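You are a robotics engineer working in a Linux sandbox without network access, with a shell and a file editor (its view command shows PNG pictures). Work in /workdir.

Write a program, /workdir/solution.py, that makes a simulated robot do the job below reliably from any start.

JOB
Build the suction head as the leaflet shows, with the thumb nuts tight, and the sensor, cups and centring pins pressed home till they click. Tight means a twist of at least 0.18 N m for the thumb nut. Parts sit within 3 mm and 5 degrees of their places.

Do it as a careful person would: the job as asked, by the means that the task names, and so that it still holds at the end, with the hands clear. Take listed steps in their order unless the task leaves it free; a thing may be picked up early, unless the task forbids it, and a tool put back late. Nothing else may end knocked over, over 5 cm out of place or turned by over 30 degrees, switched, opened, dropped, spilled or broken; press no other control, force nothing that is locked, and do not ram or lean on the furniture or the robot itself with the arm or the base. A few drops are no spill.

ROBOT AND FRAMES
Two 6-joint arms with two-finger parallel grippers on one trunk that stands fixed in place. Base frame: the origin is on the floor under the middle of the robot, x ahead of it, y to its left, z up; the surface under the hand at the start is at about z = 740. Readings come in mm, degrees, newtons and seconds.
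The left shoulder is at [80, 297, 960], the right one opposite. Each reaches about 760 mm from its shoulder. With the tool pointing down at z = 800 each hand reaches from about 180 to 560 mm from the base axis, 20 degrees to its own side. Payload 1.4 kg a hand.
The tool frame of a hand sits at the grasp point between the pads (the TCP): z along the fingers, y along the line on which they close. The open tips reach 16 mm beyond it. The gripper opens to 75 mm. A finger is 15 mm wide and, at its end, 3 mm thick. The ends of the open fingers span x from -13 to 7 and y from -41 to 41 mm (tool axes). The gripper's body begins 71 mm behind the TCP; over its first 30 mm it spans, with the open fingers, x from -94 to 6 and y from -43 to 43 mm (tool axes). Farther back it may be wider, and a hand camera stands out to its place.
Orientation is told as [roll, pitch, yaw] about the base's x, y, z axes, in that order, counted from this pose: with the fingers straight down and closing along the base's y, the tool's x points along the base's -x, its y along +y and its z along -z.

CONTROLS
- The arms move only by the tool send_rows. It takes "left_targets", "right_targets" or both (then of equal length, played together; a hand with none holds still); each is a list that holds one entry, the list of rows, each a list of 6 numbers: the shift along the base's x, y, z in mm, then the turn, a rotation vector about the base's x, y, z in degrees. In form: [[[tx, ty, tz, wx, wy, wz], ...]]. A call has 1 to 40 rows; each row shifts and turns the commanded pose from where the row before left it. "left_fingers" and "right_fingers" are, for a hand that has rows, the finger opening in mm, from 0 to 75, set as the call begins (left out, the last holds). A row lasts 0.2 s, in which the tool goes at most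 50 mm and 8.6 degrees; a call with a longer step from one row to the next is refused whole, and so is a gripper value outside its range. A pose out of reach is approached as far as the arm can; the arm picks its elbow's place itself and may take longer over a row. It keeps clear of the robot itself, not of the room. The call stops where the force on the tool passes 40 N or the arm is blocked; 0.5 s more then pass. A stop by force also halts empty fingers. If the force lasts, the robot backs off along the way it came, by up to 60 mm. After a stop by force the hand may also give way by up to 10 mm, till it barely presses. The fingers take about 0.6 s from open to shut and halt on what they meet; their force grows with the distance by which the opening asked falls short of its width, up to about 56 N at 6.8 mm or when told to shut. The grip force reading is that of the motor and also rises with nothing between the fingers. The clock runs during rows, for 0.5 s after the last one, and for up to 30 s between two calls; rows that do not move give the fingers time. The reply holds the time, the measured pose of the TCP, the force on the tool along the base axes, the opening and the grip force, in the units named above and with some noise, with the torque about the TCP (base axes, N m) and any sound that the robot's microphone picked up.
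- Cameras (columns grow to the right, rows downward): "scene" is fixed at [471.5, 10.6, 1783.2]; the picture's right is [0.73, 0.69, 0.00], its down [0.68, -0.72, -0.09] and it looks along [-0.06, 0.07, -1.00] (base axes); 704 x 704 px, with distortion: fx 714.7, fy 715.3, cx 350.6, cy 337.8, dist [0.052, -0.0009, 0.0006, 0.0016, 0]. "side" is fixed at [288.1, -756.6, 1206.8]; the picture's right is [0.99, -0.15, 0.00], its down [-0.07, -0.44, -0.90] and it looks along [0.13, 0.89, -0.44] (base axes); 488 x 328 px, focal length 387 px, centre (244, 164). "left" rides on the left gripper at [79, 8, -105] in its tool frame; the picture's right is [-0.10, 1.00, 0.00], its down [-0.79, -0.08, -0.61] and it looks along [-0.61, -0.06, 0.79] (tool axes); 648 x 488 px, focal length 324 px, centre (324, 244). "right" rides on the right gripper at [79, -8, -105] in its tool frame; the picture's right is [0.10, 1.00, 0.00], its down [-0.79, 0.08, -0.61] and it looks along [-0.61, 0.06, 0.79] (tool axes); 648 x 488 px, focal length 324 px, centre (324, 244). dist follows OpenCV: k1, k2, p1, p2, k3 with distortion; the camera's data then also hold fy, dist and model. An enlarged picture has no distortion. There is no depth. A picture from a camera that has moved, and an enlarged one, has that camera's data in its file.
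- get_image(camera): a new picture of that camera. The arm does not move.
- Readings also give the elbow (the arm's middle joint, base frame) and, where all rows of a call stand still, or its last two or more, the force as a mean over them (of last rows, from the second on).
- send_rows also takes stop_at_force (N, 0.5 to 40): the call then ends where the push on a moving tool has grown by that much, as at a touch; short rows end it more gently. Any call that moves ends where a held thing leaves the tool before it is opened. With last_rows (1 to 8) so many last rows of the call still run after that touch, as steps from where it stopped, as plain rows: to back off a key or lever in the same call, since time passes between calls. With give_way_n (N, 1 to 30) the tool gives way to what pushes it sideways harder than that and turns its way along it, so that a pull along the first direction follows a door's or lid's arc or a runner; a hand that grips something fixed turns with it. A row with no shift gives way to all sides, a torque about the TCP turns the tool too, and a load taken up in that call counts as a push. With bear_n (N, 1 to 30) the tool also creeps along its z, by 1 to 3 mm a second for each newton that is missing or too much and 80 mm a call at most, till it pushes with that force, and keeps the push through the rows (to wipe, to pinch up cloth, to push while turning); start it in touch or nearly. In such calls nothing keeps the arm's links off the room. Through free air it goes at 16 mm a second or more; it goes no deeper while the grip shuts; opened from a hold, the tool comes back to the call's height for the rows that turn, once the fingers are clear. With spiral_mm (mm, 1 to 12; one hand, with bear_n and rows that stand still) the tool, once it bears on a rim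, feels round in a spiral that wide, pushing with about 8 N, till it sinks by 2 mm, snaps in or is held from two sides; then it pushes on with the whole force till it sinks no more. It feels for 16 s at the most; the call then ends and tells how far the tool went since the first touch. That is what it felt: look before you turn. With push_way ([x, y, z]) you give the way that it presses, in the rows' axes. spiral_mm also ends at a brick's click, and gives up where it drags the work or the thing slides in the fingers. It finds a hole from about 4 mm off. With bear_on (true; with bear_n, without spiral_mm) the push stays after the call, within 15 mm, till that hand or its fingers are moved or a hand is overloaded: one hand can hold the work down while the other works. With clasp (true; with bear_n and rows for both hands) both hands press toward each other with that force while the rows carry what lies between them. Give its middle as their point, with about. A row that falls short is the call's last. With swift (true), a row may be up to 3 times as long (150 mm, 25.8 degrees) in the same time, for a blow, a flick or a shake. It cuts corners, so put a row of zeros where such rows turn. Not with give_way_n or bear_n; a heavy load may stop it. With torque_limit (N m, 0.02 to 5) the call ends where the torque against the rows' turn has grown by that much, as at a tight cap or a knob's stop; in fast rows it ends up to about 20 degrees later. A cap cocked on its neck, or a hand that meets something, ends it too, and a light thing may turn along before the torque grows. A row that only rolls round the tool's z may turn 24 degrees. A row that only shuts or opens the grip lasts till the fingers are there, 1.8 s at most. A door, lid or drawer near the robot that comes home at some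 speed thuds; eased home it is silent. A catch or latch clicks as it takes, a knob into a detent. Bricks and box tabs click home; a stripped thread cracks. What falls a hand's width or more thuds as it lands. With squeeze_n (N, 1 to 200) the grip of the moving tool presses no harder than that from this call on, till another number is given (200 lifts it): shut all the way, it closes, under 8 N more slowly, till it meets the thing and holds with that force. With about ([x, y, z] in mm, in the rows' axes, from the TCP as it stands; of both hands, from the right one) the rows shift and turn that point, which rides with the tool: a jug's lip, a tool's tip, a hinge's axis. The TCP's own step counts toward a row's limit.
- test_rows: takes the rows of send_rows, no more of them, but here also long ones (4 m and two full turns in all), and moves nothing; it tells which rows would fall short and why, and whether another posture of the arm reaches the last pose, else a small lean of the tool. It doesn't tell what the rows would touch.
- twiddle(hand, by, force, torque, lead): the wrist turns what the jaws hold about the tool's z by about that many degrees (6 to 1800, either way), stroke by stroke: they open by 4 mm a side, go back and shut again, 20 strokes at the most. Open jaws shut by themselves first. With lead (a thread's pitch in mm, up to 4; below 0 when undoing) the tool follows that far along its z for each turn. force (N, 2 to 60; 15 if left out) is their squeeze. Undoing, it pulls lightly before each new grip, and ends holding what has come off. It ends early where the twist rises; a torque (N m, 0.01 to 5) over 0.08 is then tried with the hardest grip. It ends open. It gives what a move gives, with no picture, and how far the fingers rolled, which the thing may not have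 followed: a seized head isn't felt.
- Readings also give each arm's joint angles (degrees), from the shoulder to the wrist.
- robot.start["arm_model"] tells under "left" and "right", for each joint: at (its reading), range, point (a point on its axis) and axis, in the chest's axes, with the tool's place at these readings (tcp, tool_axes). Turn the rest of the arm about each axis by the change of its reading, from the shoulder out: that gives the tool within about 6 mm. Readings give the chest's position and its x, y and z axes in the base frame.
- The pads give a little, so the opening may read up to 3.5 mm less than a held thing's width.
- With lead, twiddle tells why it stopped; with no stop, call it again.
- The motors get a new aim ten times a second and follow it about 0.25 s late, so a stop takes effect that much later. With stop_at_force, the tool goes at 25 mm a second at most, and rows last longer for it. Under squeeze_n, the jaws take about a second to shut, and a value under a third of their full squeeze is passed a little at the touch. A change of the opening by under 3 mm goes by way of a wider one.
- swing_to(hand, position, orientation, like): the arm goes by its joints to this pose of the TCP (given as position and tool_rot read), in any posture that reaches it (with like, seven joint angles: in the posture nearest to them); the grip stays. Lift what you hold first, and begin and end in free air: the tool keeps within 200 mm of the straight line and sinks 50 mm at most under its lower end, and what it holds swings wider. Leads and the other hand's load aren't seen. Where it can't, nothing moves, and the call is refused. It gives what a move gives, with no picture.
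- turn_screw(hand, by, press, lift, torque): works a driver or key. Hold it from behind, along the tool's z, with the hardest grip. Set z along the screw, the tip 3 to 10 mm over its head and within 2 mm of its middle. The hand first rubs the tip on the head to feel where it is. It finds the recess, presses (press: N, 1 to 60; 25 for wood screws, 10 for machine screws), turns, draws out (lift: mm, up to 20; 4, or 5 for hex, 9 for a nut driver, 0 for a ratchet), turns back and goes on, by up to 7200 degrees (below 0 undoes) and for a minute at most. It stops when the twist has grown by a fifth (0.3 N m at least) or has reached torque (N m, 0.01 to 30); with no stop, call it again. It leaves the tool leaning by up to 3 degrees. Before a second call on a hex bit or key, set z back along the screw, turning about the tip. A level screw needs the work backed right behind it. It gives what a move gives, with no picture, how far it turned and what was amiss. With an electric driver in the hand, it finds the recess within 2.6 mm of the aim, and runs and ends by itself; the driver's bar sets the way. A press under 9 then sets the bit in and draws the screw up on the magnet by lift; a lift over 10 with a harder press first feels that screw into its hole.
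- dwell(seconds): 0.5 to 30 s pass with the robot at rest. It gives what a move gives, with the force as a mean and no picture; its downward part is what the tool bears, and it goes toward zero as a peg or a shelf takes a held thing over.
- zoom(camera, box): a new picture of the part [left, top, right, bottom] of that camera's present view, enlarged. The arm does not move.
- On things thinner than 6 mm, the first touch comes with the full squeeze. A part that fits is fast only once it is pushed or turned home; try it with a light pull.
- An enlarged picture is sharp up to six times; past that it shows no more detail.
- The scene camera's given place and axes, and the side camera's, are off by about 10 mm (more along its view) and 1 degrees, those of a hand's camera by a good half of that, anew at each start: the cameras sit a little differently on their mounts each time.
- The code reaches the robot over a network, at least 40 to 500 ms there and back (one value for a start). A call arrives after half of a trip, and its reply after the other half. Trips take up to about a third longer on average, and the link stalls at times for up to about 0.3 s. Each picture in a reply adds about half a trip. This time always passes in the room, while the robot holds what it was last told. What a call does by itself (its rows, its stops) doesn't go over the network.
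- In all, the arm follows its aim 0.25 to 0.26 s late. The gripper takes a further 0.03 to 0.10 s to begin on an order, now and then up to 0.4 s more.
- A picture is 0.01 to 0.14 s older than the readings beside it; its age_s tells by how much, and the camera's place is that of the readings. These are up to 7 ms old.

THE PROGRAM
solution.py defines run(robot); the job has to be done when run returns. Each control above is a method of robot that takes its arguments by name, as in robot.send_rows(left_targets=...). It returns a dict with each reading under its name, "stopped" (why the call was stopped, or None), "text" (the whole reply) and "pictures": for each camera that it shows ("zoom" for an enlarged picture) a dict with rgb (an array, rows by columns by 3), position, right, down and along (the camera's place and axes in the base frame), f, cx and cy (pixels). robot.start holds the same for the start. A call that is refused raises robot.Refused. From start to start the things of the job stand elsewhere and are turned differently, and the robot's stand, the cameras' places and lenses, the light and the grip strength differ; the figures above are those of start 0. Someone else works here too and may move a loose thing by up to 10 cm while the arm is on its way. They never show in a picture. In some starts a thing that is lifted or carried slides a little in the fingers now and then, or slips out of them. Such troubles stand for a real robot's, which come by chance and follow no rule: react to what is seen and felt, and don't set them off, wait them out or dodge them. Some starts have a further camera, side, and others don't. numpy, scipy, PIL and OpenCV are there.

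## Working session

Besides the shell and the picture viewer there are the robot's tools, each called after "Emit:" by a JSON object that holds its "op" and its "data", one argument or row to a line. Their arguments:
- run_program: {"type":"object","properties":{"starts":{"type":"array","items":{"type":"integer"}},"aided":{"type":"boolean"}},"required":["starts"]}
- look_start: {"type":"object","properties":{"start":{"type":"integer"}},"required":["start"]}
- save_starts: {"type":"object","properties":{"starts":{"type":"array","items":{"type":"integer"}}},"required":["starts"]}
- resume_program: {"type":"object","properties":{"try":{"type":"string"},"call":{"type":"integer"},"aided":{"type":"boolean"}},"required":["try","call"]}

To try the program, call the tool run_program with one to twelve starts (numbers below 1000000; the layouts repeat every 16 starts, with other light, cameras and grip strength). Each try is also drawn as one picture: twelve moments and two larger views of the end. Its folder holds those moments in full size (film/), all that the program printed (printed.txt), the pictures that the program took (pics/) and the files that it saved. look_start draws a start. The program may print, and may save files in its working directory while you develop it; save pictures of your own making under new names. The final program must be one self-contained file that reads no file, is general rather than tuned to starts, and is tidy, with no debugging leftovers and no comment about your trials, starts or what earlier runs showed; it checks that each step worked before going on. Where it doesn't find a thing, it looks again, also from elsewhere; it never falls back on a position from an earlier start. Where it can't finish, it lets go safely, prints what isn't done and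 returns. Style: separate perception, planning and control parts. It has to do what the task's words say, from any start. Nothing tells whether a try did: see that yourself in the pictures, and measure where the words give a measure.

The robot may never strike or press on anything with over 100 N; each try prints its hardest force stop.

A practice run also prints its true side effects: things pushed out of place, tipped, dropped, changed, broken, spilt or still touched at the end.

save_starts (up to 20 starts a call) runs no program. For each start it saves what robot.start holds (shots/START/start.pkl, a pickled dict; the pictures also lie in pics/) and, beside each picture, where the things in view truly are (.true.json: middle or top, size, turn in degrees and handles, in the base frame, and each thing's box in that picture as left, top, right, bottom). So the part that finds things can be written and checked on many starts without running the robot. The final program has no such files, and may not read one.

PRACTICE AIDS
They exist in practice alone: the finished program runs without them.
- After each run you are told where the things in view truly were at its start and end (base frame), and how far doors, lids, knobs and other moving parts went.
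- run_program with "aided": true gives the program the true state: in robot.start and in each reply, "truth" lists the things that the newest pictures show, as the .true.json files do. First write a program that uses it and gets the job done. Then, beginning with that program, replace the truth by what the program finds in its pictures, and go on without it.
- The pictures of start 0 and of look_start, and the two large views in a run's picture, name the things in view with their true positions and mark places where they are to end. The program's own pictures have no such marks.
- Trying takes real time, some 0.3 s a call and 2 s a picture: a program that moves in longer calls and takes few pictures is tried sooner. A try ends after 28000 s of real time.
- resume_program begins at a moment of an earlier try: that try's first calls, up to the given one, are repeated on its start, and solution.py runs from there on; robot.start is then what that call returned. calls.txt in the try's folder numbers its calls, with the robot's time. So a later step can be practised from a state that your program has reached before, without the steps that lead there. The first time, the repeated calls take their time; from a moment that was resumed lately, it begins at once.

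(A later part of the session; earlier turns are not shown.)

```bash
cd /workdir && cat src/k_plan.py src/l_route.py
```

```text
# ======================================================================================
# Planning: the seats and the grips
# ======================================================================================

class Seat:
    """The place of one part on the frame or on a rail.

    mouth is the height at which the part's underside meets its mate, and points are where on that
    underside it does so. A part with a snap is pressed till it clicks.
    """

    def __init__(self, kind, base, place, mouth, points=((0, 0, 0),), snap=False):
        self.kind, self.base, self.snap, self.part = kind, base, snap, None
        self.local, self.depth, self.points = pose(place), mouth - place[2], np.array(points, float)


def leaflet_steps(frame):
    """The seats in the leaflet's order; those of one step may be filled in any order."""
    rail_foot = PLATE_TOP + 45
    rails = [Seat(RAIL, frame, (0, 55 * s, rail_foot), STUD_TOP, [(-100, 0, 0), (100, 0, 0)]) for s in SIDES]
    yield [Seat(BLOCK, frame, (*BLOCK_PLACE, PLATE_TOP), DOWEL_TOP, [(-19, 0, 0), (19, 0, 0)]),
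           Seat(SENSOR, frame, (*COLLAR, PLATE_TOP), SOCKET_TOP, snap=True)]
    yield [Seat(SLEEVE, frame, (*place, PLATE_TOP), STUD_TOP) for place in STUDS]
    yield rails
    yield [Seat(NUT, frame, (*place, rail_foot + BAR_TOP), STUD_TOP) for place in STUDS]
    yield [Seat(CUP, rail.part, (x, 0, BARB_FOOT), BARB_TOP, snap=True) for rail in rails for x in BARBS]
    yield [Seat(PIN, frame, (*place, PLATE_TOP), SOCKET_TOP, snap=True) for place in BUSHINGS]


def alike(kind, T, near):
    """Of the poses in which a part looks as at T, the one that is turned least from another pose."""
    axes = [0, 2] if kind.period else [2]
    T = max(T @ kind.turns(360), key=lambda each: (each[:3, axes] * near[:3, axes]).sum())
    return T if kind.period else pose(T[:3, 3], turn_between(near[:3, 2], T[:3, 2]) @ near[:3, :3])


def leaning(yaw, lean):
    """The tool's rotation when it faces that way and its fingers lean forward by so much."""
    return turn(yaw * Z) @ turn(-lean * Y) @ TOOL_DOWN


def slanted(degrees):
    """The turn of a tool about the middle of its pads that lifts one finger."""
    return nudged(np.eye(4), np.r_[0, 0, 0, degrees * X], 9 * Z)


def pinches(width, section, heights, leans=range(-180, 180, 15), yaw=0, depths=(6, 12), cost=0.0):
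    """Grips across an upright section (low, high) of a part: the tool's pose, the width and the cost."""
    line = np.outer(np.arange(*section, 0.5), Z)
    for height, lean, depth in itertools.product(heights, leans, depths):
        tool = pose(height * Z, leaning(yaw, lean)) @ pose((1, 0, -depth))
        x, _, z = apply(inverse(tool), line).T
        touch = 0.5 * ((z > -10) & (z < FINGERTIP) & (x < 6.3) & (x > -6.1 - 0.85 * (FINGERTIP - z))).sum()
        if touch > 6:
            yield tool, width, cost + 0.05 * max(0, 14 - touch) + 0.02 * (depth - 6) + (wrap(lean, 180) / 120) ** 2


def hexagon_pinches(leans):
    """Grips on the flats of a rail's hexagons, with the lowest corner of the pads at their foot."""
    for x, yaw, lean in itertools.product(BARBS, (30, 90, 150), leans):
        R = leaning(yaw, lean)
        corner = np.array([6.3 * np.sign(lean), 0, FINGERTIP])
        aside = 2 * np.sign(lean) * unit(R[:, 0] * (1, 1, 0))
        yield (pose((BAR_TOP + 1) * Z + x * X + aside - R @ corner, R), 13.0,
               (lean / 120) ** 2 + 0.3 * (yaw != 90) + 1.5 * (x != 0))


class Grips:
    """Ways to hold a kind: the tool's poses in its frame, the widths, and what speaks against each.

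    slants are the angles by which the fingers may come down askew, to set the part straight as they shut.
    """

    def __init__(self, kind, *lists, slants=(0, 12)):
        self.kind, self.slants = kind, slants
        self.tools, self.widths, self.costs = (np.array(each) for each in zip(*itertools.chain(*lists)))

    def clear_of_palm(self):
        skin = self.kind.shape.skin(10.0)
        clear = [HAND_BODY.distance(apply(inverse(tool), skin)).min() > 6 for tool in self.tools]
        self.tools, self.widths, self.costs = self.tools[clear], self.widths[clear], self.costs[clear]
        return self


HAND_BODY = Shape(*PALM.pieces, *CAMERA.pieces, *WRIST.pieces)
GRIPS = {grips.kind: grips.clear_of_palm() for grips in (
    Grips(SENSOR, pinches(12, (2, 80), (15, 42, 66))),
    Grips(PIN, pinches(15, (21, 95), (32, 58, 84))),
    Grips(SLEEVE, pinches(18, (1, 44), (22, 35), range(-90, 91, 15)), slants=(0, 12, 24)),
    Grips(NUT, pinches(25, (4.7, 16.7), (11, 14), depths=(9, 13))),
    Grips(CUP, pinches(24, (12, 28), (17, 22), depths=(8, 13)), slants=(0, 12, 24)),
    Grips(BLOCK, pinches(36, (0, 30), (15, 22), depths=(6,)),
          pinches(56, (0, 30), (15, 22), yaw=90, depths=(6,), cost=0.3)),
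    Grips(RAIL, hexagon_pinches((-30, -15, 0, 8, 15, 22, 30, 36, 42, 48)),
          pinches(28, (0, 16), (10,), range(-30, 46, 15), depths=(10,), cost=0.3)))}
FINGER_POINTS = [Shape(*finger.pieces[:2]).skin(6.0) for finger in FINGERS]
BODY_POINTS = np.vstack([WRIST.skin(30.0)] + [shape.skin(16.0) for shape in (
    PALM, CAMERA, *[Shape(finger.pieces[2]) for finger in FINGERS])])


def hand_points(opening):
    """Points on the fingers and on the rest of a hand, in its tool frame."""
    fingers = np.vstack([points + side * opening / 2 * Y for points, side in zip(FINGER_POINTS, SIDES)])
    knuckles = [(x, side * (opening / 2 + 24), z) for side in SIDES
                for x, z in ((7, -46), (-15, -46), (-40, -46), (-64, -46), (-80, -50), (-95, -54))]
    return fingers, np.vstack([BODY_POINTS, knuckles])


def other_hand(hand):
    return HANDS[1 - HANDS.index(hand)]


# ======================================================================================
# Planning: poses of the tools, and the ways between them
# ======================================================================================

PARKED = np.array([-75.0, 0, 105, 70, 90, 0])


class Option:
    """For each grip, the best pose of one tool at some place, its cost and the fingers' opening there."""

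    def __init__(self, tools, costs, openings):
        best = np.arange(len(costs)), costs.argmin(1)
        self.tools, self.costs, self.openings = tools[best], costs[best], openings[best]


class Planner:
    """Weighs poses of the tools and finds clear ways between them."""

    WIDE_GAP, NARROW_GAP, CLEARANCE = 7.0, 3.5, 14.0

    def __init__(self, world):
        self.world, self.calibration = world, world.calibration
        self.failures = []

    def avoid(self, hand, tool):
        """Notes that something went wrong with the tool at this pose."""
        self.failures.append((hand, tool))

    def strain(self, hand, tools):
        """How awkward these poses are for the arm; infinite where it can't take them."""
        q = self.calibration.joints(hand, tools)
        slack = self.calibration.links[hand].slack(q)
        strain = (0.6 * ((15 - slack).clip(0) / 12) ** 2 + ((62 - q[..., 2]).clip(0) / 20) ** 2
                  + ((np.abs(q[..., 4] - 90) - 30).clip(0) / 50) ** 2 + 0.2 * (q[..., 5] / 118) ** 2)
        for other, tool in self.failures:
            apart = np.linalg.norm(tools[..., :3, 3] - tool[:3, 3], axis=-1) / 30
            askew = np.linalg.norm(tools[..., :3, :3] - tool[:3, :3], axis=(-1, -2)) / 0.6
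            strain += (other == hand) * 1.2 * np.exp(-apart ** 2 - askew ** 2)
        return np.where(slack > 2.5, strain, np.inf)

    @staticmethod
    def crowding(terrain, tools, widths):
        """How near a hand at these poses comes to other things, and the best opening for each."""
        costs, openings = np.full(len(tools), np.inf), np.minimum(widths + 2 * Planner.WIDE_GAP, WIDE_OPEN)
        for width, (gap, extra) in itertools.product(np.unique(widths),
                                                     ((Planner.WIDE_GAP, 0), (Planner.NARROW_GAP, 0.4))):
            these = np.flatnonzero((widths == width) & (costs > extra))
            if len(these):
                fingers, body = (terrain.gaps(tools[these], points) for points in hand_points(width + 2 * gap))
                cost = (extra + 0.5 * (1.5 - fingers[0]).clip(0) + 0.2 * (1.5 - fingers[1]).clip(0, 10)
                        + 0.05 * (1.5 - fingers[2]).clip(0, 10) + 0.015 * (1.5 - fingers[3]).clip(0, 10)
                        + 0.3 * (6 - body[2]).clip(0, 12) + 0.04 * (12 - body[3]).clip(0, 15)
                        + 0.01 * (16 - body[4]).clip(0, 20))
                better = (fingers[0] > -2) & (body[1] > 1) & (cost < costs[these])
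                costs[these[better]], openings[these[better]] = cost[better], width + 2 * gap
        return costs, openings

    def weigh(self, hand, tools, widths, terrain, rise=0.0):
        """The costs and openings of tool poses, given by grip, from which the tool must rise so far."""
        costs, openings = np.full(tools.shape[:2], np.inf), widths[:, None] + np.zeros(tools.shape[:2])
        fair = (tools[..., 2, 2] < -0.2) & (np.abs(tools[..., 2, 1]) < 0.55)
        costs[fair] = self.strain(hand, tools[fair]) + 2 * tools[fair][:, 2, 1] ** 2
        if rise:
            costs[fair] = np.maximum(costs[fair], self.strain(hand, pose(rise * Z) @ tools[fair]))
        fair = np.isfinite(costs)
        crowding, openings[fair] = self.crowding(terrain, tools[fair], openings[fair])
        costs[fair] += crowding
        return costs, openings

    def at_spot(self, hand, spot, grips, terrain):
        """How a hand can hold a part that stands at this pose."""
        tools = spot @ grips.kind.turns(15) @ grips.tools[:, None]
        return Option(tools, *self.weigh(hand, tools, grips.widths, terrain))

    def at_part(self, hand, part, terrain, slant=0, hand_at=None):
        """How a hand can take a part. hand_at is a hand and a tool pose to keep near to, if any."""
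        T, grips = self.world.pose(part), GRIPS[part.kind]
        if not part.kind.period:
            T = T @ pose(R=turn(heading(T[2, :2]) * Z))
        socketed = part.kind in HOLDERS and T[2, 2] > 0.9
        tools = T @ part.kind.turns(15) @ grips.tools[:, None] @ slanted(slant)
        costs, openings = self.weigh(hand, tools, grips.widths + abs(slant) // 6, terrain, 25.0 * socketed)
        costs += abs(slant) * (1 if socketed else 0.04)
        if hand_at:
            askew = np.linalg.norm(tools[..., :3, :3] - hand_at[1][:3, :3], axis=(-1, -2))
            costs += 0.4 * askew.clip(0, 1.5) if hand == hand_at[0] else 1.0
        return Option(tools, costs, openings)

    def at_seat(self, hand, seat, grips, terrain, step=15):
        """How a hand can set a part on a seat. With a nut it must have room to turn clockwise."""
        tools = self.world.pose(seat.base) @ seat.local @ seat.kind.turns(step) @ grips.tools[:, None]
        costs, openings = self.weigh(hand, tools, grips.widths, terrain, seat.depth + 15)
        if seat.kind is NUT:
            ahead = np.array([np.roll(costs, k, 1) for k in range(180 // step)])
            costs = np.maximum(ahead[:1 + 60 // step].max(0), 0.6 * ahead.clip(0, 3).mean(0))
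        return Option(tools, costs, openings)

    def stroke(self, hand, nut, drop):
        """The best way to turn a nut that is to go so much lower: the tool's first pose and the angle."""
        step, grips = 10, Grips(NUT, pinches(25, (4.7, 16.7), (11.5,), range(-10, 61, 10), depths=(9,)))
        T = pose(self.world.pose(nut)[:3, 3])
        tools, terrain = T @ NUT.turns(step) @ grips.tools[:, None], Terrain(self.world, [nut])
        costs = np.maximum(*[self.weigh(hand, pose(-down * Z) @ tools, grips.widths, terrain)[0] for down in (0, drop)])
        worst = np.maximum.accumulate([np.roll(costs, k, 1) for k in range(220 // step)])
        merit = np.log(np.arange(len(worst)) + 1e-3)[:, None, None] - 0.4 * (worst + grips.costs[:, None])
        steps, grip, first = np.unravel_index(merit.argmax(), merit.shape)
        return (tools[grip, first], steps * step) if np.isfinite(merit.max()) and steps > 2 else (None, 0)

    def viewpoint(self, hand, point, height, askew=0.0):
        """A tool pose about so high over a point from which the camera sees it; None if there is none.

        The tool is turned from the arm's line by about askew.
        """
        facing = heading(point - self.calibration.links[hand].shoulder)
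        yaws, leans = np.mgrid[-105:106:15, -15:61:15].reshape(2, -1)
        tools = np.array([pose(point, leaning(facing + yaw, lean))
                          @ pose((0.1 * height, 0, -height / math.cos(math.radians(lean))))
                          for yaw, lean in zip(yaws, leans)])
        costs = self.weigh(hand, tools[None], np.array([WIDE_OPEN - 14]), Terrain(self.world))[0][0]
        costs += ((yaws - askew) / 50) ** 2 + (leans / 60) ** 2
        return tools[costs.argmin()] if np.isfinite(costs.min()) else None

    def above(self, hand, q, height):
        """The joints with the tool so much higher. If it can't rise straight, the whole arm swings up."""
        links, tool = self.calibration.links[hand], self.calibration.tool(hand, q)
        for part in (1, 0.75, 0.5, 0.25, 0):
            raised = self.calibration.joints(hand, shifted(tool, part * height * Z)) if part else q.copy()
            if not part or (links.slack(raised) > 2 and raised[2] > min(40, q[2] - 3)):
                raised[1] -= math.degrees((1 - part) * height / np.linalg.norm((tool[:3, 3] - links.shoulder)[:2]))
                return raised

    def path(self, hand, start, goal, opening):
        """Joint sets that lead up from start, over all things, and down to goal."""
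        terrain, load = Terrain(self.world), self.world.load(hand)
        points = np.vstack([*hand_points(opening)] + ([apply(load.local, load.kind.shape.skin(8.0))] if load else []))

        def clearest(ways):
            gaps = []
            for way in ways:
                gaps.append(terrain.gaps(self.calibration.tool(hand, np.atleast_2d(way)), points)[-1].min())
                if gaps[-1] > self.CLEARANCE:
                    return way
            return ways[int(np.argmax(np.array(gaps) - 0.5 * np.arange(len(gaps))))]

        first, last = (clearest([self.above(hand, q, height) for height in (0, 15, 30, 50, 75, 100, 130)])
                       for q in (start, goal))
        share = np.linspace(0, 1, int(np.abs(last - first).max() / 1.5) + 6)[:, None]
        arch = np.sqrt(np.sin(math.pi * share).clip(0)) * np.eye(6)[1]
        cruise = clearest([first + share * (last - first) - lift * arch for lift in (0, 2, 4, 7, 11, 16, 22)])
        return np.vstack([self.line(hand, start, first), cruise[1:], self.line(hand, last, goal)])

    def line(self, hand, start, goal):
        """Joint sets of a straight move of the tool, as far as the arm can make one."""
        A, B = self.calibration.tool(hand, np.array([start, goal]))
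        step = step_between(A, B)
        count = int(max(np.linalg.norm(step[:3]) / 5, np.linalg.norm(step[3:]) / 2)) + 1
        way = self.calibration.joints(hand, np.array([nudged(A, step * (k + 1) / count) for k in range(count)]))
        return way if self.calibration.links[hand].slack(way).min() > 0 else np.linspace(start, goal, count + 1)[1:]
# ======================================================================================
# Planning: the route of each part from where it lies to its seat
# ======================================================================================

class Leg:
    """One move on a part's route: a hand goes to a pose and there does an action.

    The actions are "take", "seat", "set down" and "hand over"; the last goes on with the leg `then`.
    cost counts the rest of the route too.
    """

    def __init__(self, cost, action=None, hand=None, tool=None, opening=None, width=None, slant=0, then=None):
        self.cost, self.action, self.hand, self.tool = cost, action, hand, tool
        self.opening, self.width, self.slant, self.then = opening, width, slant, then


def cheapest(legs):
    return min(legs, key=lambda leg: leg.cost, default=Leg(np.inf))


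class Route:
    """The ways for one part to one seat, directly or with a change of grip."""

    DETOUR = 2.5

    def __init__(self, planner, part, seat):
        self.planner, self.world, self.part, self.seat = planner, planner.world, part, seat
        self.grips, self.terrain = GRIPS[part.kind], Terrain(planner.world, [part])
        self.seating = {hand: planner.at_seat(hand, seat, self.grips, self.terrain).costs + self.grips.costs
                        for hand in HANDS}
        self.least_detour = self.DETOUR + min(costs.min() for costs in self.seating.values())
        self._rests = None

    def first_leg(self, hand_at=None):
        """How to take the part. hand_at is (hand, tool) if a hand is already near it."""
        best, detours = Leg(np.inf), []
        for slant in sorted({side * slant for slant in self.grips.slants for side in SIDES}, key=abs):
            for hand in HANDS if best.cost > self.least_detour - self.DETOUR + 0.06 * abs(slant) else ():
                option = self.planner.at_part(hand, self.part, self.terrain, slant, hand_at)
                for k in np.flatnonzero(np.isfinite(option.costs)):
                    take = "take", hand, option.tools[k], option.openings[k], self.grips.widths[k], slant
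                    best = cheapest([best, Leg(option.costs[k] + self.seating[hand][k], *take)])
                    detours.append((Leg(option.costs[k] + self.grips.costs[k], *take), k))
        onward = {}
        for leg, k in sorted(detours, key=lambda each: each[0].cost):
            if leg.cost + self.least_detour + 0.5 >= best.cost or len(onward) > (12 if best.hand else 60):
                break
            if (leg.hand, k) not in onward:
                onward[leg.hand, k] = self._detour(leg.hand, self.grips.tools[k], leg.width).cost
            leg.cost += onward[leg.hand, k]
            best = cheapest([best, leg])
        return best

    def next_leg(self, hand, width):
        """How to go on with the part as the hand now holds it."""
        grip = inverse(self.part.local)
        option = self.planner.at_seat(hand, self.seat, Grips(self.part.kind, [(grip, width, 0)]), self.terrain, 5)
        direct = Leg(option.costs[0], "seat", hand, option.tools[0], option.openings[0], width)
        return direct if direct.cost < self.least_detour + 1 else cheapest([direct, self._detour(hand, grip, width)])

    def _detour(self, hand, grip, width):
        rest = self._set_down(hand, grip, width)
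        return rest if rest.cost < self.least_detour + 1.5 else cheapest([rest, self._hand_over(hand, grip, width)])

    def _set_down(self, hand, grip, width):
        """Stands the part on the table at a spot from which it goes to its seat directly."""
        kind, legs = self.part.kind, []
        if self._rests is None:
            self._rests = [(spot, min((self.planner.at_spot(each, spot, self.grips, self.terrain).costs
                                       + self.seating[each]).min() for each in HANDS))
                           for spot in (free_spots(self.world, self.terrain, kind) if kind not in HOLDERS else ())]
        for spot, onward in sorted(self._rests, key=lambda rest: rest[1]):
            if self.DETOUR + onward < cheapest(legs).cost:
                option = self.planner.at_spot(hand, spot, Grips(kind, [(grip, width, 0)]), self.terrain)
                legs.append(Leg(self.DETOUR + option.costs[0] + onward, "set down", hand, option.tools[0],
                                option.openings[0], width))
        return cheapest(legs)

    def _hand_over(self, hand, grip, width):
        """Holds the part out to the other hand, which then takes it to its seat directly."""
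        taker, legs, checks = other_hand(hand), [], 0
        giver_shape = Shape(HAND_BODY, fingers_at(width))
        meetings, strains = meeting_poses(self.planner, hand)
        takes = inverse(grip) @ self.part.kind.turns(30) @ self.grips.tools[:, None]
        costs = self.DETOUR + 0.5 + self.seating[taker][:, None] + 0.8 * (1 + takes[..., 2, 2])
        costs[takes[..., 2, 2] > 0.2] = np.inf
        for k, spin in zip(*np.unravel_index(np.argsort(costs, axis=None), costs.shape)):
            if costs[k, spin] + 0.5 >= cheapest(legs).cost or checks > 150:
                break
            checks, take, opening = checks + 1, takes[k, spin], self.grips.widths[k] + 2 * Planner.WIDE_GAP
            shut = apply(take, hand_points(self.grips.widths[k])[0])
            if giver_shape.distance(shut).min() < 3:
                continue
            fingers, body = (np.vstack([apply(take, points - back * Z) for back in (0, 20)])
                             for points in hand_points(opening))
            if giver_shape.distance(fingers).min() < 3 or giver_shape.distance(body).min() < 20:
                continue
            both = strains + np.maximum(*[self.planner.strain(taker, meetings @ take @ pose(-back * Z))
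                                          for back in (0, 60)])
            then = Leg(0, "take", taker, take, opening, self.grips.widths[k])
            legs.append(Leg(costs[k, spin] + both.min(), "hand over", hand, meetings[both.argmin()],
                            width + 2 * Planner.WIDE_GAP, width, then=then))
        return cheapest(legs)


def meeting_poses(planner, hand):
    """Poses in which a hand can hold a part out to the other one, and their strains."""
    inward = planner.calibration.links[hand].mirror
    yaws, leans, rolls = np.mgrid[0:91:15, 15:106:15, -180:180:20].reshape(3, -1)
    R = turns_about(2, inward * yaws) @ turns_about(1, -leans) @ turns_about(2, rolls) @ TOOL_DOWN
    tools = np.vstack([poses(np.array([x, 0, 990.0]), R) for x in (380, 480)])
    strains = np.maximum(planner.strain(hand, tools), planner.strain(hand, tools @ pose(-50 * Z)))
    return tools[np.isfinite(strains)], strains[np.isfinite(strains)]


def free_spots(world, terrain, kind, count=6):
    """Poses in which a part can stand on the bare table, far from other things and from each other."""
    bare = np.uint8(world.table_top & (terrain.heights < TABLE + 1))
    room = (cv2.distanceTransform(bare, cv2.DIST_L2, 3) * Terrain.CELL).ravel()
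    x, y, yaw = np.mgrid[230:620:20, -440:441:20, 0:180:30 if kind.period else 180].reshape(3, -1)
    spots = poses(np.c_[x, y, TABLE + 0 * x], turns_about(2, yaw))
    outline = kind.shape.skin(12.0)
    around = room[Terrain.cells(outline @ spots[:, :3, :3].transpose(0, 2, 1) + spots[:, None, :3, 3])].min(1)
    merit = np.where(around > 14, around.clip(0, 45) - 0.06 * np.abs(y) - 0.06 * np.abs(x - 380), -np.inf)
    for _ in range(count * (1 + bool(kind.period))):
        best = merit.argmax()
        if np.isfinite(merit[best]):
            yield spots[best]
        merit[(np.hypot(x - x[best], y - y[best]) < 110) & (np.abs(wrap(yaw - yaw[best], 180)) < 45)] = -np.inf


def next_route(planner, seats):
    """The route to begin with, and its first leg; None if no part is there or can be reached.

    Parts are shared out among the seats, and the hardest pair goes first, since each part that
    is mounted is in the way of later ones. A part that is hemmed in by its like waits for them.
    """
    world = planner.world
    parts = [thing for thing in world.things
             if thing.carrier == "table" and any(thing.kind is seat.kind for seat in seats)]
    terrain, costs = Terrain(world, parts), np.full((len(seats), len(parts)), 999.0)
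    taking = [np.array([planner.at_part(hand, part, terrain).costs for hand in HANDS]) for part in parts]
    for i, seat in enumerate(seats):
        grips = GRIPS[seat.kind]
        seating = np.array([planner.at_seat(hand, seat, grips, terrain).costs for hand in HANDS]) + grips.costs
        for j, part in enumerate(parts):
            if part.kind is seat.kind:
                costs[i, j] = min(99, (taking[j] + np.minimum(seating, Route.DETOUR + 1 + seating.min())).min())
    found = []
    for i, j in sorted(zip(*linear_sum_assignment(costs)), key=lambda pair: -costs[pair]):
        if costs[i, j] < 999:
            route = Route(planner, parts[j], seats[i])
            now = min(planner.at_part(hand, parts[j], route.terrain).costs.min() for hand in HANDS)
            hindrance = min(now, 99) - min(taking[j].min(), 99)
            leg = route.first_leg() if hindrance < 0.4 else None
            if leg and leg.hand:
                return route, leg
            found += [] if leg else [(hindrance, route)]
    for _, route in sorted(found, key=lambda each: each[0]):
        leg = route.first_leg()
        if leg.hand:
            return route, leg
    return None, None
```

```bash
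cd /workdir && cat src/m_control.py src/n_skills.py src/p_job.py dev/harness.py dev/f1.py
```

```text
# ======================================================================================
# Control: moving one arm
# ======================================================================================

STILL = [0.0] * 6
FULL_SQUEEZE = 200


class Trouble(Exception):
    """A step did not work. The job takes stock and tries again."""


class Arm:
    """Drives one arm by its joints.

    Friction keeps each joint short of its aim, so the aim is led ahead by that much. The joints
    are springs, so the arm pushes by aiming beyond what it touches.
    """

    LAG = np.array([0.25, 0.72, 0.6, 0.38, 0.35, 0.4])
    STIFFNESS = np.array([80.0, 80, 80, 10, 10, 10])

    def __init__(self, planner, hand):
        self.planner, self.world, self.body, self.hand = planner, planner.world, planner.world.body, hand
        self.calibration, self.links = self.world.calibration, self.world.calibration.links[hand]
        self.eye = Eye(self.world, hand)
        self.aim, self.stop_lag = self.q, self.LAG.copy()
        self.leads = np.array([-self.LAG, self.LAG])
        self.held_width, self.sounds = None, ""

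    @property
    def q(self):
        return self.body.joints(self.hand)

    @property
    def tool(self):
        return self.world.carrier_pose(self.hand)

    @property
    def opening(self):
        return self.body.opening(self.hand)

    def joints(self, tool):
        q = self.calibration.joints(self.hand, tool)
        if self.links.slack(q) < 0:
            self.planner.avoid(self.hand, tool)
            raise Trouble("a pose is out of reach")
        return q

    def act(self, control, **arguments):
        """Makes a call that may move this arm."""
        before = self.q
        reply = self.body.call(control, **arguments)
        self.calibration.arm_moved(self.hand, np.abs(self.q - before).max())
        self.sounds += str(reply.get("heard") or "")
        return reply

    def send(self, rows, opening=None, **options):
        options[self.hand + "_targets"] = [[[float(v) for v in row] for row in rows]]
        if opening is not None:
            options[self.hand + "_fingers"] = float(np.clip(opening, 0, WIDE_OPEN))
        reply = self.act("send_rows", **options)
        if reply["stopped"]:
            self.aim = self.q
            raise Trouble(reply["stopped"])
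        if self.held_width and self.opening < self.held_width - 4:
            self.relax()
            raise Trouble("the part has left the fingers")
        return reply

    def grip(self, squeeze=FULL_SQUEEZE):
        """Shuts the fingers. Gives their opening."""
        self.send([STILL], 0, squeeze_n=squeeze)
        return self.opening

    def release(self, opening):
        self.held_width = None
        self.send([STILL], opening)

    def rows_to(self, aims, pace):
        """Rows that lead the aim through these joint sets, at most `pace` mm a row."""
        marks = np.vstack([self.aim, aims])
        T = self.links.pose(marks)
        steps = np.array([step_between(a, b) for a, b in zip(T, T[1:])])
        lengths = np.maximum(np.linalg.norm(steps[:, :3], axis=1) / pace,
                             np.linalg.norm(steps[:, 3:], axis=1) / (pace / 5.5))
        along = np.r_[0, np.cumsum(lengths + 1e-9)]
        count = int(along[-1]) + 1
        weights = np.r_[0.5, np.ones(count - 1), 0.5, 0.2] if count > 1 else np.array([0.7, 0.3])
        at = np.r_[0, np.cumsum(weights)] / weights.sum() * along[-1]
        T = self.links.pose(np.array([np.interp(at, along, column) for column in marks.T]).T)
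        return [step_between(a, b) for a, b in zip(T, T[1:])]

    def follow(self, path, pace=44.0, opening=None, free=True, **options):
        """Moves through joint sets that lie close together. In free air, it checks that it arrives."""
        lead, last, aims = self.aim - self.q, self.q, []
        for q in path:
            lead = np.clip(lead + 8 * (q - last), *self.leads)
            aims.append(q + lead)
            last = q
        rows = self.rows_to(np.array(aims), pace) + [STILL]
        for first in range(0, len(rows), 40):
            self.send(rows[first:first + 40], opening, **options)
        self.aim = aims[-1]
        print('   go', len(rows), ((self.q - last) * 100).round(), (lead * 100).round(), step_between(self.links.pose(last), self.links.pose(self.q))[:3])  # DEV
        if free and np.abs(self.q - last).max() > 3:
            self.planner.avoid(self.hand, self.calibration.tool(self.hand, last))
            self.relax()
            raise Trouble("the arm fell short")
        if free:
            led = np.array([lead <= self.leads[0], lead >= self.leads[1]])
            self.leads = np.clip(self.leads + 0.25 * led * np.clip(last - self.q, -0.5, 0.5),
                                 [-2 * self.LAG, 0 * self.LAG], [0 * self.LAG, 2 * self.LAG])

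    def travel(self, q, opening=None):
        """Goes to a joint set over all things."""
        width = self.opening if opening is None else max(opening, self.opening)
        self.follow(self.planner.path(self.hand, self.q, q, width), opening=opening)

    def move(self, q, pace=20.0, **options):
        """Goes straight to a joint set."""
        self.follow(self.planner.line(self.hand, self.q, q), pace, **options)

    def rise(self, height, pace=20.0):
        self.move(self.planner.above(self.hand, self.q, height), pace)

    def set_aim(self, *aims):
        """Gives the joints these aims one after the other, with a row each if they are near."""
        marks = [self.aim]
        for aim in aims:
            marks += list(np.linspace(marks[-1], aim, int(np.abs(aim - marks[-1]).max() / 2.5) + 2)[1:])
        T = self.links.pose(np.array(marks))
        reply = self.send([step_between(a, b) for a, b in zip(T, T[1:])] + [STILL])
        self.aim = aims[-1]
        return reply

    def relax(self):
        """Sets the aim to where the arm is, so that it no longer pushes."""
        self.aim = self.q
        self.act("swing_to", hand=self.hand, position=self.body.readings[self.hand + "_position"],
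                 orientation=self.body.readings[self.hand + "_tool_rot"])

    def levers(self, point):
        """How far a point of the tool moves, and the tool turns, for a degree of each joint."""
        tools = self.calibration.tool(self.hand, self.q + np.vstack([0 * self.q, np.eye(6) / 10]))
        return 10 * np.array([step_between(tools[0], tool, apply(tools[0], point)) for tool in tools[1:]]).T

    def wind_up(self, point, force=(0, 0, 0), torque=(0, 0, 0)):
        """By how much to lead the joints so that a point of the tool bears on something like this."""
        work = self.levers(point).T @ np.r_[np.array(force) / 1000, np.radians(torque)]
        lead = np.degrees(np.degrees(work) / self.STIFFNESS)
        return lead + np.clip(2 * lead, *self.leads)

    def trim(self, points, goals, way, tolerance=0.35, tries=5):
        """Puts points of the tool on parallel lines, by the wrist joints, which move most finely.

        A joint only stops well after a run-up. Gives how far off the points stay.
        """
        across = np.linalg.svd(way[None])[2][1:]
        used = slice(3, 5 if len(points) == 1 else 6)
        for attempt in range(tries + 1):
            q, miss = self.q, (goals - apply(self.tool, points)) @ across.T
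            worst = np.linalg.norm(miss, axis=1).max()
            if worst < tolerance * (1 + 0.1 * attempt) or attempt == tries:
                return worst
            levers = np.vstack([across @ self.levers(point)[:3, used] for point in points])
            need = np.zeros(6)
            need[used] = np.clip(np.linalg.lstsq(levers, miss.ravel(), rcond=None)[0], -2.5, 2.5)
            need[used] *= np.abs(need[used] * levers).max(0) > 0.5 * tolerance
            side = np.sign(need)
            back = q + side * np.minimum(np.abs(need) - 0.5 - self.LAG, 0)
            aim = q + need + side * self.stop_lag
            self.set_aim(back, back, (back + aim) / 2, (back + 7 * aim) / 8, aim)
            lag = np.clip(side * (aim - self.q), 0, 1)
            self.stop_lag += 0.6 * np.abs(side) * (lag - self.stop_lag)
            print('   trim', miss.ravel().round(2), (need[3:] * 100).round(), (lag[3:] * 100).round(), ((self.q - q) * 100).round())  # DEV

    def dip(self, point, depth):
        """Lowers a point of the tool by the shoulder alone, or raises it; no other joint slips then."""
        degrees = depth / -self.levers(point)[2, 1]
        lead = self.leads[int(degrees > 0), 1]
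        self.set_aim(*[self.q + np.eye(6)[1] * (lead + share * degrees) for share in (0, 0.5, 0.85, 1)])
# ======================================================================================
# Control: setting a held part on its seat
# ======================================================================================

class Fitting:
    """The work of one arm at one seat, with the part in its fingers."""

    HOVER, GAP = 14.0, 3.0
    SLIP = spread_of([2.0, 0.5, 2.0], [2, 6, 2])
    CREEP = spread_of([0.15, 0.1, 0.15], 0.3)

    def __init__(self, arm, seat, part):
        self.arm, self.world, self.seat, self.part = arm, arm.world, seat, part

    def home(self):
        """The pose that the part is to have."""
        return alike(self.part.kind, self.world.pose(self.seat.base) @ self.seat.local, self.world.pose(self.part))

    def joints_at(self, height):
        """The joints with which the part is so high over its seat."""
        return self.arm.joints(shifted(self.home(), height * Z) @ inverse(self.part.local))

    def points(self):
        """The points of the part that meet its mate, in its own frame."""
        flipped = self.part.kind.reversible and self.world.pose(self.part)[2, 2] < 0
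        return self.seat.points + flipped * self.part.kind.height * Z

    def misses(self):
        """How far each of these points is from its place."""
        return apply(self.world.pose(self.part), self.points()) - apply(self.home(), self.points())

    def height(self):
        return self.misses()[:, 2].max()

    def look(self, slack):
        """Finds the mate and the held part in one picture."""
        eye, world, base = self.arm.eye, self.world, self.seat.base
        eye.look(apply(world.pose(self.part), self.points().mean(0)) + 6 * Z, 32 + np.ptp(self.points()) / 2)
        if not eye.learn_from_frame():
            raise Trouble("the frame is not where it was")
        if base is not world.frame and not eye.sight(base, spread_of([0.4, 0.4, 0.1], 0.1)):
            raise Trouble("the %s is not where it was" % base.kind.name)
        pivots = [nudged(self.part.local, np.r_[0, 0, 0, degrees * Y], 6 * Z) for degrees in range(-48, 49, 8)]
        if not (eye.sight(self.part, slack) or eye.sight(self.part, 9 * self.SLIP, pivots)):
            raise Trouble("the %s does not show in the fingers" % self.part.kind.name)
        overlay(eye, [self.part, world.frame, base], 'seat')  # DEV
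        print('  misses', self.misses().round(2).tolist(), 'tilt', round(angle(self.world.pose(self.part)[:3, 2], self.home()[:3, 2]), 1))  # DEV

    def approach(self, tool):
        """Brings the part over its seat. Tells whether it still sits in the fingers as it did."""
        self.arm.travel(self.arm.joints(shifted(tool, (self.seat.depth + self.HOVER) * Z)))
        before = self.part.local
        self.look(self.SLIP)
        slip = step_between(before, self.part.local, 6 * Z)
        return np.linalg.norm(slip[:3]) < 5 and angle(before[:3, 2], self.part.local[:3, 2]) < 7

    def enter(self, needed):
        """Gets the part's underside so far past the mouth of its mate, by aiming and dipping."""
        arm, mouth = self.arm, self.seat.depth
        offsets = [0 * Z] * 2 + [0.8 * turn(yaw * Z) @ arm.tool[:3, 1] for yaw in (90, 270, 0, 180, 135, 315)]
        for attempt, offset in enumerate(offsets):
            if attempt % 4 == 0:
                if attempt:
                    arm.rise(8)
                arm.move(self.joints_at(mouth + self.GAP + 1), 8)
                self.look(self.CREEP)
            tips = apply(self.part.local, self.points())
            if self.misses()[:, 2].min() < mouth + 1.5:
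                arm.dip(tips.mean(0), self.misses()[:, 2].min() - mouth - self.GAP)
            goals = apply(self.home(), self.points()) + (mouth - 0.3) * Z + offset * (1, 1, 0)
            off = arm.trim(tips, goals, unit(arm.levers(tips.mean(0))[:3, 1]))
            arm.dip(tips.mean(0), self.height() - mouth + 2.5)
            print('  dipped', attempt, round(off, 2), (self.misses() - mouth * Z).round(2).tolist())  # DEV
            arm.move(self.joints_at(mouth - needed - 4), 5, free=False)
            print('  pushed', (self.misses() - mouth * Z).round(2).tolist())  # DEV
            if self.height() < mouth - needed:
                return
            self.world.calibration.frame_disturbed(0.3, 0.15)
            self.look(self.CREEP)
            if self.height() < mouth - needed:
                return
            self.world.touches(self.part, self.points()[self.misses()[:, 2].argmax()], self.home()[2, 3] + mouth)
            print('  touch', (self.misses() - mouth * Z).round(2).tolist())  # DEV
            arm.set_aim(arm.q)
        raise Trouble("the %s does not go onto its seat" % self.part.kind.name)

    def wiggle(self, force, sideways):
        """Pushes the part down while pushing it to all sides in turn."""
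        arm, tip = self.arm, apply(self.part.local, self.points()).mean(0)
        twist = 0.12 * sideways * np.ptp(self.points()) / 200
        leads = [arm.wind_up(tip, sideways * turn(yaw * Z) @ X - force * Z, twist * math.sin(math.radians(1.5 * yaw)) * Z)
                 for yaw in range(0, 720, 60)]
        arm.set_aim(*[arm.q + lead for lead in leads], arm.q + arm.wind_up(tip, -force * Z))

    def slide_home(self):
        """Lowers the part along its mate as far as it goes easily."""
        catches = 0
        while self.height() > 1.0 and catches < (1 if self.seat.snap else 5):
            before = self.height()
            goal = max(before - 22, -2.0)
            self.arm.move(self.joints_at(goal), 10, free=False)
            print('  slid', self.misses().round(1).tolist(), self.arm.sounds)  # DEV
            if self.height() > max(goal + 5, 1.0) or self.height() > before - 1:
                catches += 1
                if not self.seat.snap:
                    self.wiggle(2.0 + catches, 1.0 + 0.3 * catches)
                    print('  wiggled', self.misses().round(1).tolist())  # DEV

    def press(self):
        """Presses the part down till it clicks. Tells whether it did."""
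        arm, tip = self.arm, apply(self.part.local, self.points()).mean(0)
        for force in (10, 18, 26):
            if "snap" in arm.sounds or "click" in arm.sounds:
                break
            reply = arm.set_aim(self.joints_at(max(self.height() - 6, 0)) + arm.wind_up(tip, -force * Z))
            print('  pressed', force, self.misses().round(1).tolist(), reply[arm.hand + '_wrist_force'], arm.sounds)  # DEV
        return "snap" in arm.sounds or "click" in arm.sounds

    def let_go(self, opening):
        """Leaves the part where it is and lifts the hand off."""
        self.arm.set_aim(self.arm.q)
        self.world.hand_over(self.part, "frame")
        self.arm.release(opening)
        self.world.calibration.frame_disturbed(1.0, 0.5)


def inspect(arm, seat, part):
    """Looks for a part on its seat from where the arm is. Gives how high it sits; None if it isn't there."""
    world, kind = arm.world, seat.kind
    home = alike(kind, seat.base.local @ seat.local, part.local)
    height = float(np.clip(part.local[2, 3] - home[2, 3], 0, seat.depth))
    arm.eye.look(apply(world.pose(world.frame) @ home, kind.shape.middle) + height * Z, kind.shape.radius + 15)
    if not arm.eye.learn_from_frame([part]):
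        raise Trouble("the frame is not where it was")
    part.local, part.doubt = shifted(home, height * Z), spread_of([0.5, 0.5, 1.5 + height / 2], [1.5, 1.5, 0.5])
    seen = arm.eye.sight(part, 0 * part.doubt, [shifted(home, up * Z) for up in np.arange(0, seat.depth, 4)])
    overlay(arm.eye, [part, world.frame], 'done')  # DEV
    heights = apply(part.local, kind.shape.middle + seat.points) - apply(home, kind.shape.middle + seat.points)
    print('  inspect', seen, heights.round(2).tolist(), 'tilt', round(angle(part.local[:3, 2], home[:3, 2]), 1))  # DEV
    return heights[:, 2].max() if seen else None
# ======================================================================================
# The job
# ======================================================================================

class Missing(Trouble):
    """A loose part is not where it was seen."""


class Job:
    """Fills the seats one after the other, and takes stock anew after any trouble."""

    LOOK_HEIGHT, PATIENCE = 55.0, 30

    def __init__(self, robot):
        self.robot, self.world = robot, World(Body(robot))
        self.planner, self.survey = Planner(self.world), Survey(self.world)
        self.arms = {hand: Arm(self.planner, hand) for hand in HANDS}
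        self.calibrated, self.route, self.troubles = set(), None, 0

    # ---- Getting ready ----

    def park(self, arm):
        if np.abs(arm.q - PARKED).max() > 4:
            if self.world.ground is None:
                arm.follow(np.linspace(arm.q, PARKED, 40)[1:])
            else:
                arm.travel(PARKED)

    def take_stock(self):
        """Surveys the table with the arms out of the way."""
        for arm in self.arms.values():
            self.park(arm)
        if not self.survey.update(self.survey.take_pictures()):
            raise Trouble("the frame does not show")
        print('SURVEY', len(self.world.things), self.world.calibration.frame()[:3, 3])  # DEV

    def use(self, hand):
        """Gives an arm that is calibrated, with the other one out of its way."""
        arm = self.arms[hand]
        self.park(self.arms[other_hand(hand)])
        if hand not in self.calibrated:
            self.calibrate(arm)
        return arm

    def calibrate(self, arm):
        """Looks at the frame from three sides."""
        seen = 0
        for askew, height in ((0, 190), (-55, 175), (55, 175), (25, 230), (-25, 230)):
            tool = self.planner.viewpoint(arm.hand, self.world.pose(self.world.frame)[:3, 3], height,
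                                          askew * arm.links.mirror)
            if tool is not None and seen < 3:
                arm.travel(arm.joints(tool), WIDE_OPEN)
                arm.eye.look()
                if not seen:
                    arm.eye.learn_mount()
                seen += arm.eye.learn_from_frame()
                overlay(arm.eye, [self.world.frame], 'cal')  # DEV
        if seen < 2:
            raise Trouble("the %s camera does not find the frame" % arm.hand)
        self.calibrated.add(arm.hand)

    # ---- The legs of a route ----

    def take(self, leg):
        """Looks at a loose part from near by, picks it up and lifts it."""
        part, seat = self.route.part, self.route.seat
        for _ in range(4):
            arm, planned = self.use(leg.hand), leg
            arm.travel(self.planner.above(arm.hand, arm.joints(leg.tool), self.LOOK_HEIGHT), leg.opening)
            arm.eye.look(apply(part.local, part.kind.shape.middle), part.kind.shape.radius + 16)
            found = arm.eye.find(part)
            overlay(arm.eye, [part], 'find')  # DEV
            if not found:
                raise Missing("the %s is not where it was" % part.kind.name)
            leg = Route(self.planner, part, seat).first_leg((leg.hand, leg.tool))
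            if not leg.hand:
                raise Trouble("there is no way to take the %s" % part.kind.name)
            change = step_between(planned.tool, leg.tool)
            print('  take', leg.hand, round(leg.cost, 1), change, 'slant', leg.slant, 'open', leg.opening)  # DEV
            if leg.hand == planned.hand and np.linalg.norm(change[3:]) < 35 and np.linalg.norm(change[:3]) < 30:
                break
        arm = self.use(leg.hand)
        if np.linalg.norm(change) > 4:
            arm.move(self.planner.above(arm.hand, arm.joints(leg.tool), self.LOOK_HEIGHT), 30, opening=leg.opening)
        self.close_on(arm, part, leg)
        arm.rise(30, 12 if part.kind in HOLDERS else 20)
        return arm

    def close_on(self, arm, part, leg):
        """Brings the open fingers round a part and shuts them."""
        arm.move(arm.joints(leg.tool), 15, opening=leg.opening)
        if abs(arm.tool[2, 3] - leg.tool[2, 3]) > 2:
            arm.move(arm.joints(leg.tool), 8)
        arm.trim(9 * Z[None], apply(leg.tool, [9 * Z]), leg.tool[:3, 2], 1.2, 2)
        reached = inverse(arm.tool)
        width = arm.grip()
        print('  grip', width, step_between(leg.tool, inverse(reached)), step_between(inverse(reached), arm.tool))  # DEV
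        if not leg.width - 4 < width < leg.width + 3:
            self.planner.avoid(arm.hand, leg.tool)
            arm.release(leg.opening)
            raise Trouble("the fingers did not get the %s" % part.kind.name)
        meant = reached @ leg.tool @ slanted(-leg.slant)
        between = apply(meant, 9 * Z)
        squared = np.r_[-between[1] * Y, turn_vector(turn_between(meant[:3, 1], Y))]
        part.local, part.carrier = nudged(reached @ self.world.pose(part), squared, between), arm.hand
        part.doubt = spread_of([1.0, 0.4, 1.0], [1, 3, 1]) * (1 + abs(leg.slant) / 6)
        arm.held_width = width

    def set_down(self, arm, leg):
        part = self.route.part
        arm.travel(self.planner.above(arm.hand, arm.joints(leg.tool), 25))
        arm.move(arm.joints(shifted(leg.tool, -2.5 * Z)), 8, free=False)
        arm.set_aim(arm.q)
        self.world.hand_over(part, "table")
        arm.release(leg.opening)
        arm.rise(40)
        self.route = None

    def hand_over(self, giver, leg):
        """Holds the part out, and takes it with the other hand."""
        part, then = self.route.part, leg.then
        taker, take = self.arms[then.hand], inverse(part.local) @ then.tool
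        giver.travel(giver.joints(leg.tool))
        for back in (70, 35):
            q = taker.joints(self.world.pose(part) @ take @ pose(-back * Z))
            taker.travel(q, then.opening) if back > 50 else taker.move(q)
            taker.eye.look(apply(self.world.pose(part), part.kind.shape.middle), part.kind.shape.radius + 20)
            if not taker.eye.sight(part, spread_of(back / 15, 2)):
                raise Trouble("the %s does not show in the other hand" % part.kind.name)
            overlay(taker.eye, [part], 'hand')  # DEV
        then.tool = self.world.pose(part) @ take
        self.close_on(taker, part, then)
        giver.release(leg.opening)
        giver.move(giver.joints(giver.tool @ pose(-50 * Z)))
        self.park(giver)
        return taker

    def seat(self, arm, leg):
        """Sets the held part on its seat and sees that it is there."""
        part, seat = self.route.part, self.route.seat
        fitting = Fitting(arm, seat, part)
        if not fitting.approach(leg.tool):
            return
        arm.sounds = ""
        fitting.enter(3.0)
        fitting.slide_home()
        if seat.snap:
            fitting.press()
        fitting.let_go(leg.opening)
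        arm.rise(35)
        height = inspect(arm, seat, part)
        say('SEATED', part.kind.name, height if height is None else round(height, 1), arm.sounds, arm.body.readings['time_s'])  # DEV
        seat.part, self.route = part, None

    def advance(self, seats):
        """Does the next leg for the part in hand, or else takes up a part for one of these seats."""
        if self.route is None or self.route.part.carrier not in HANDS:
            self.route, leg = next_route(self.planner, seats)
            if self.route is None:
                raise Trouble("no part can be taken")
            print('ROUTE', self.route.part.kind.name, self.route.part.local[:3, 3], self.route.seat.local[:3, 3], leg.hand, round(leg.cost, 1), self.world.body.readings['time_s'])  # DEV
            self.take(leg)
            return
        part, arm = self.route.part, self.arms[self.route.part.carrier]
        leg = Route(self.planner, part, self.route.seat).next_leg(arm.hand, arm.held_width + 1.5)
        print(' LEG', leg.action, round(leg.cost, 1), self.world.body.readings['time_s'])  # DEV
        if not leg.action:
            raise Trouble("there is no way on for the %s" % part.kind.name)
        {"seat": self.seat, "set down": self.set_down, "hand over": self.hand_over}[leg.action](arm, leg)


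# ---------------- development harness ----------------
import pickle, time, os, sys, traceback
np.set_printoptions(suppress=True,linewidth=200,precision=1)
class Logged:
    def __init__(s,robot,n=0,verbose=1):
        s.robot=robot; s.start=robot.start; s.Refused=robot.Refused; s.log=[]; s.n=n; s.verbose=verbose
    def __getattr__(s,name):
        if name.startswith('__') or name=='robot': raise AttributeError(name)
        def call(**kw):
            try: r=getattr(s.robot,name)(**kw)
            except s.Refused as e: print('REFUSED',name,e); raise
            s.n+=1
            s.log.append(dict(name=name,kw=kw,n=s.n,r={k:v for k,v in r.items() if k not in('pictures','text')},pics={c:{k:v for k,v in p.items() if k!='rgb'} for c,p in r['pictures'].items()}))
            extra=[l for l in r['text'].split('\n') if not l.startswith(('left_','right_','time_s','chest','truth')) and 'joints allow' not in l] if not r['pictures'] else []
            if extra and s.verbose: print('  #%d %s t=%s'%(s.n,name,r.get('time_s')),' | '.join(extra)[:400])
            return r
        return call
    def save(s): pickle.dump(s.log,open('log.pkl','wb'))
def overlay(eye,things,name):
    v=eye.views[-1]; im=v.rgb[:,:,::-1].copy(); B=inverse(eye.camera()); R=eye.world.body.robot
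    for t in set(things):
        for u in visible_edges(v,t.kind.shape,B@eye.world.pose(t),eye.world.screens(eye.camera(),[t]),7)[1].round().astype(int): im[u[1]:u[1]+2,u[0]:u[0]+2]=(0,255,255) if t is things[0] else (255,0,255)
    cv2.imwrite('o%04d%s.jpg'%(R.n,name),im,[1,85]); print('  pic',R.n,name)
    R.log[-1]['note']=dict(tag=name,hand=eye.hand,camera=eye.camera(),things=[(t.kind.name,eye.world.pose(t),t.carrier) for t in eye.world.things],which=eye.world.things.index(things[0]),hands=[(eye.world.carrier_pose(h),eye.world.body.opening(h)) for h in HANDS])
import builtins
_log=open('log.txt','w') if 'runs' in os.getcwd() else sys.stdout
def print(*a,**k): builtins.print(*a,**k,file=_log,flush=True)
def say(*a): builtins.print(*a); print(*a)
def guarded(f,R):
    try: f()
    except Exception as e: print(traceback.format_exc()); say('EXC',repr(e)[:150])
    finally: R.save(); say('cpu %.0f calls %d'%(time.process_time(),R.n))
Survey.next={}
def run(robot):
    s=int(os.getcwd().split('start')[-1]); R=Logged(robot); J=Job(R)
    def job():
        for a in J.arms.values(): a.relax()
        J.take_stock()
        for k,seats in enumerate(leaflet_steps(J.world.frame)):
            if k==1: seats=seats[::2]
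            if k==2: seats=seats[:1]
            if k==3: break
            while any(x.part is None for x in seats): J.advance([x for x in seats if x.part is None])
    guarded(job,R)
```

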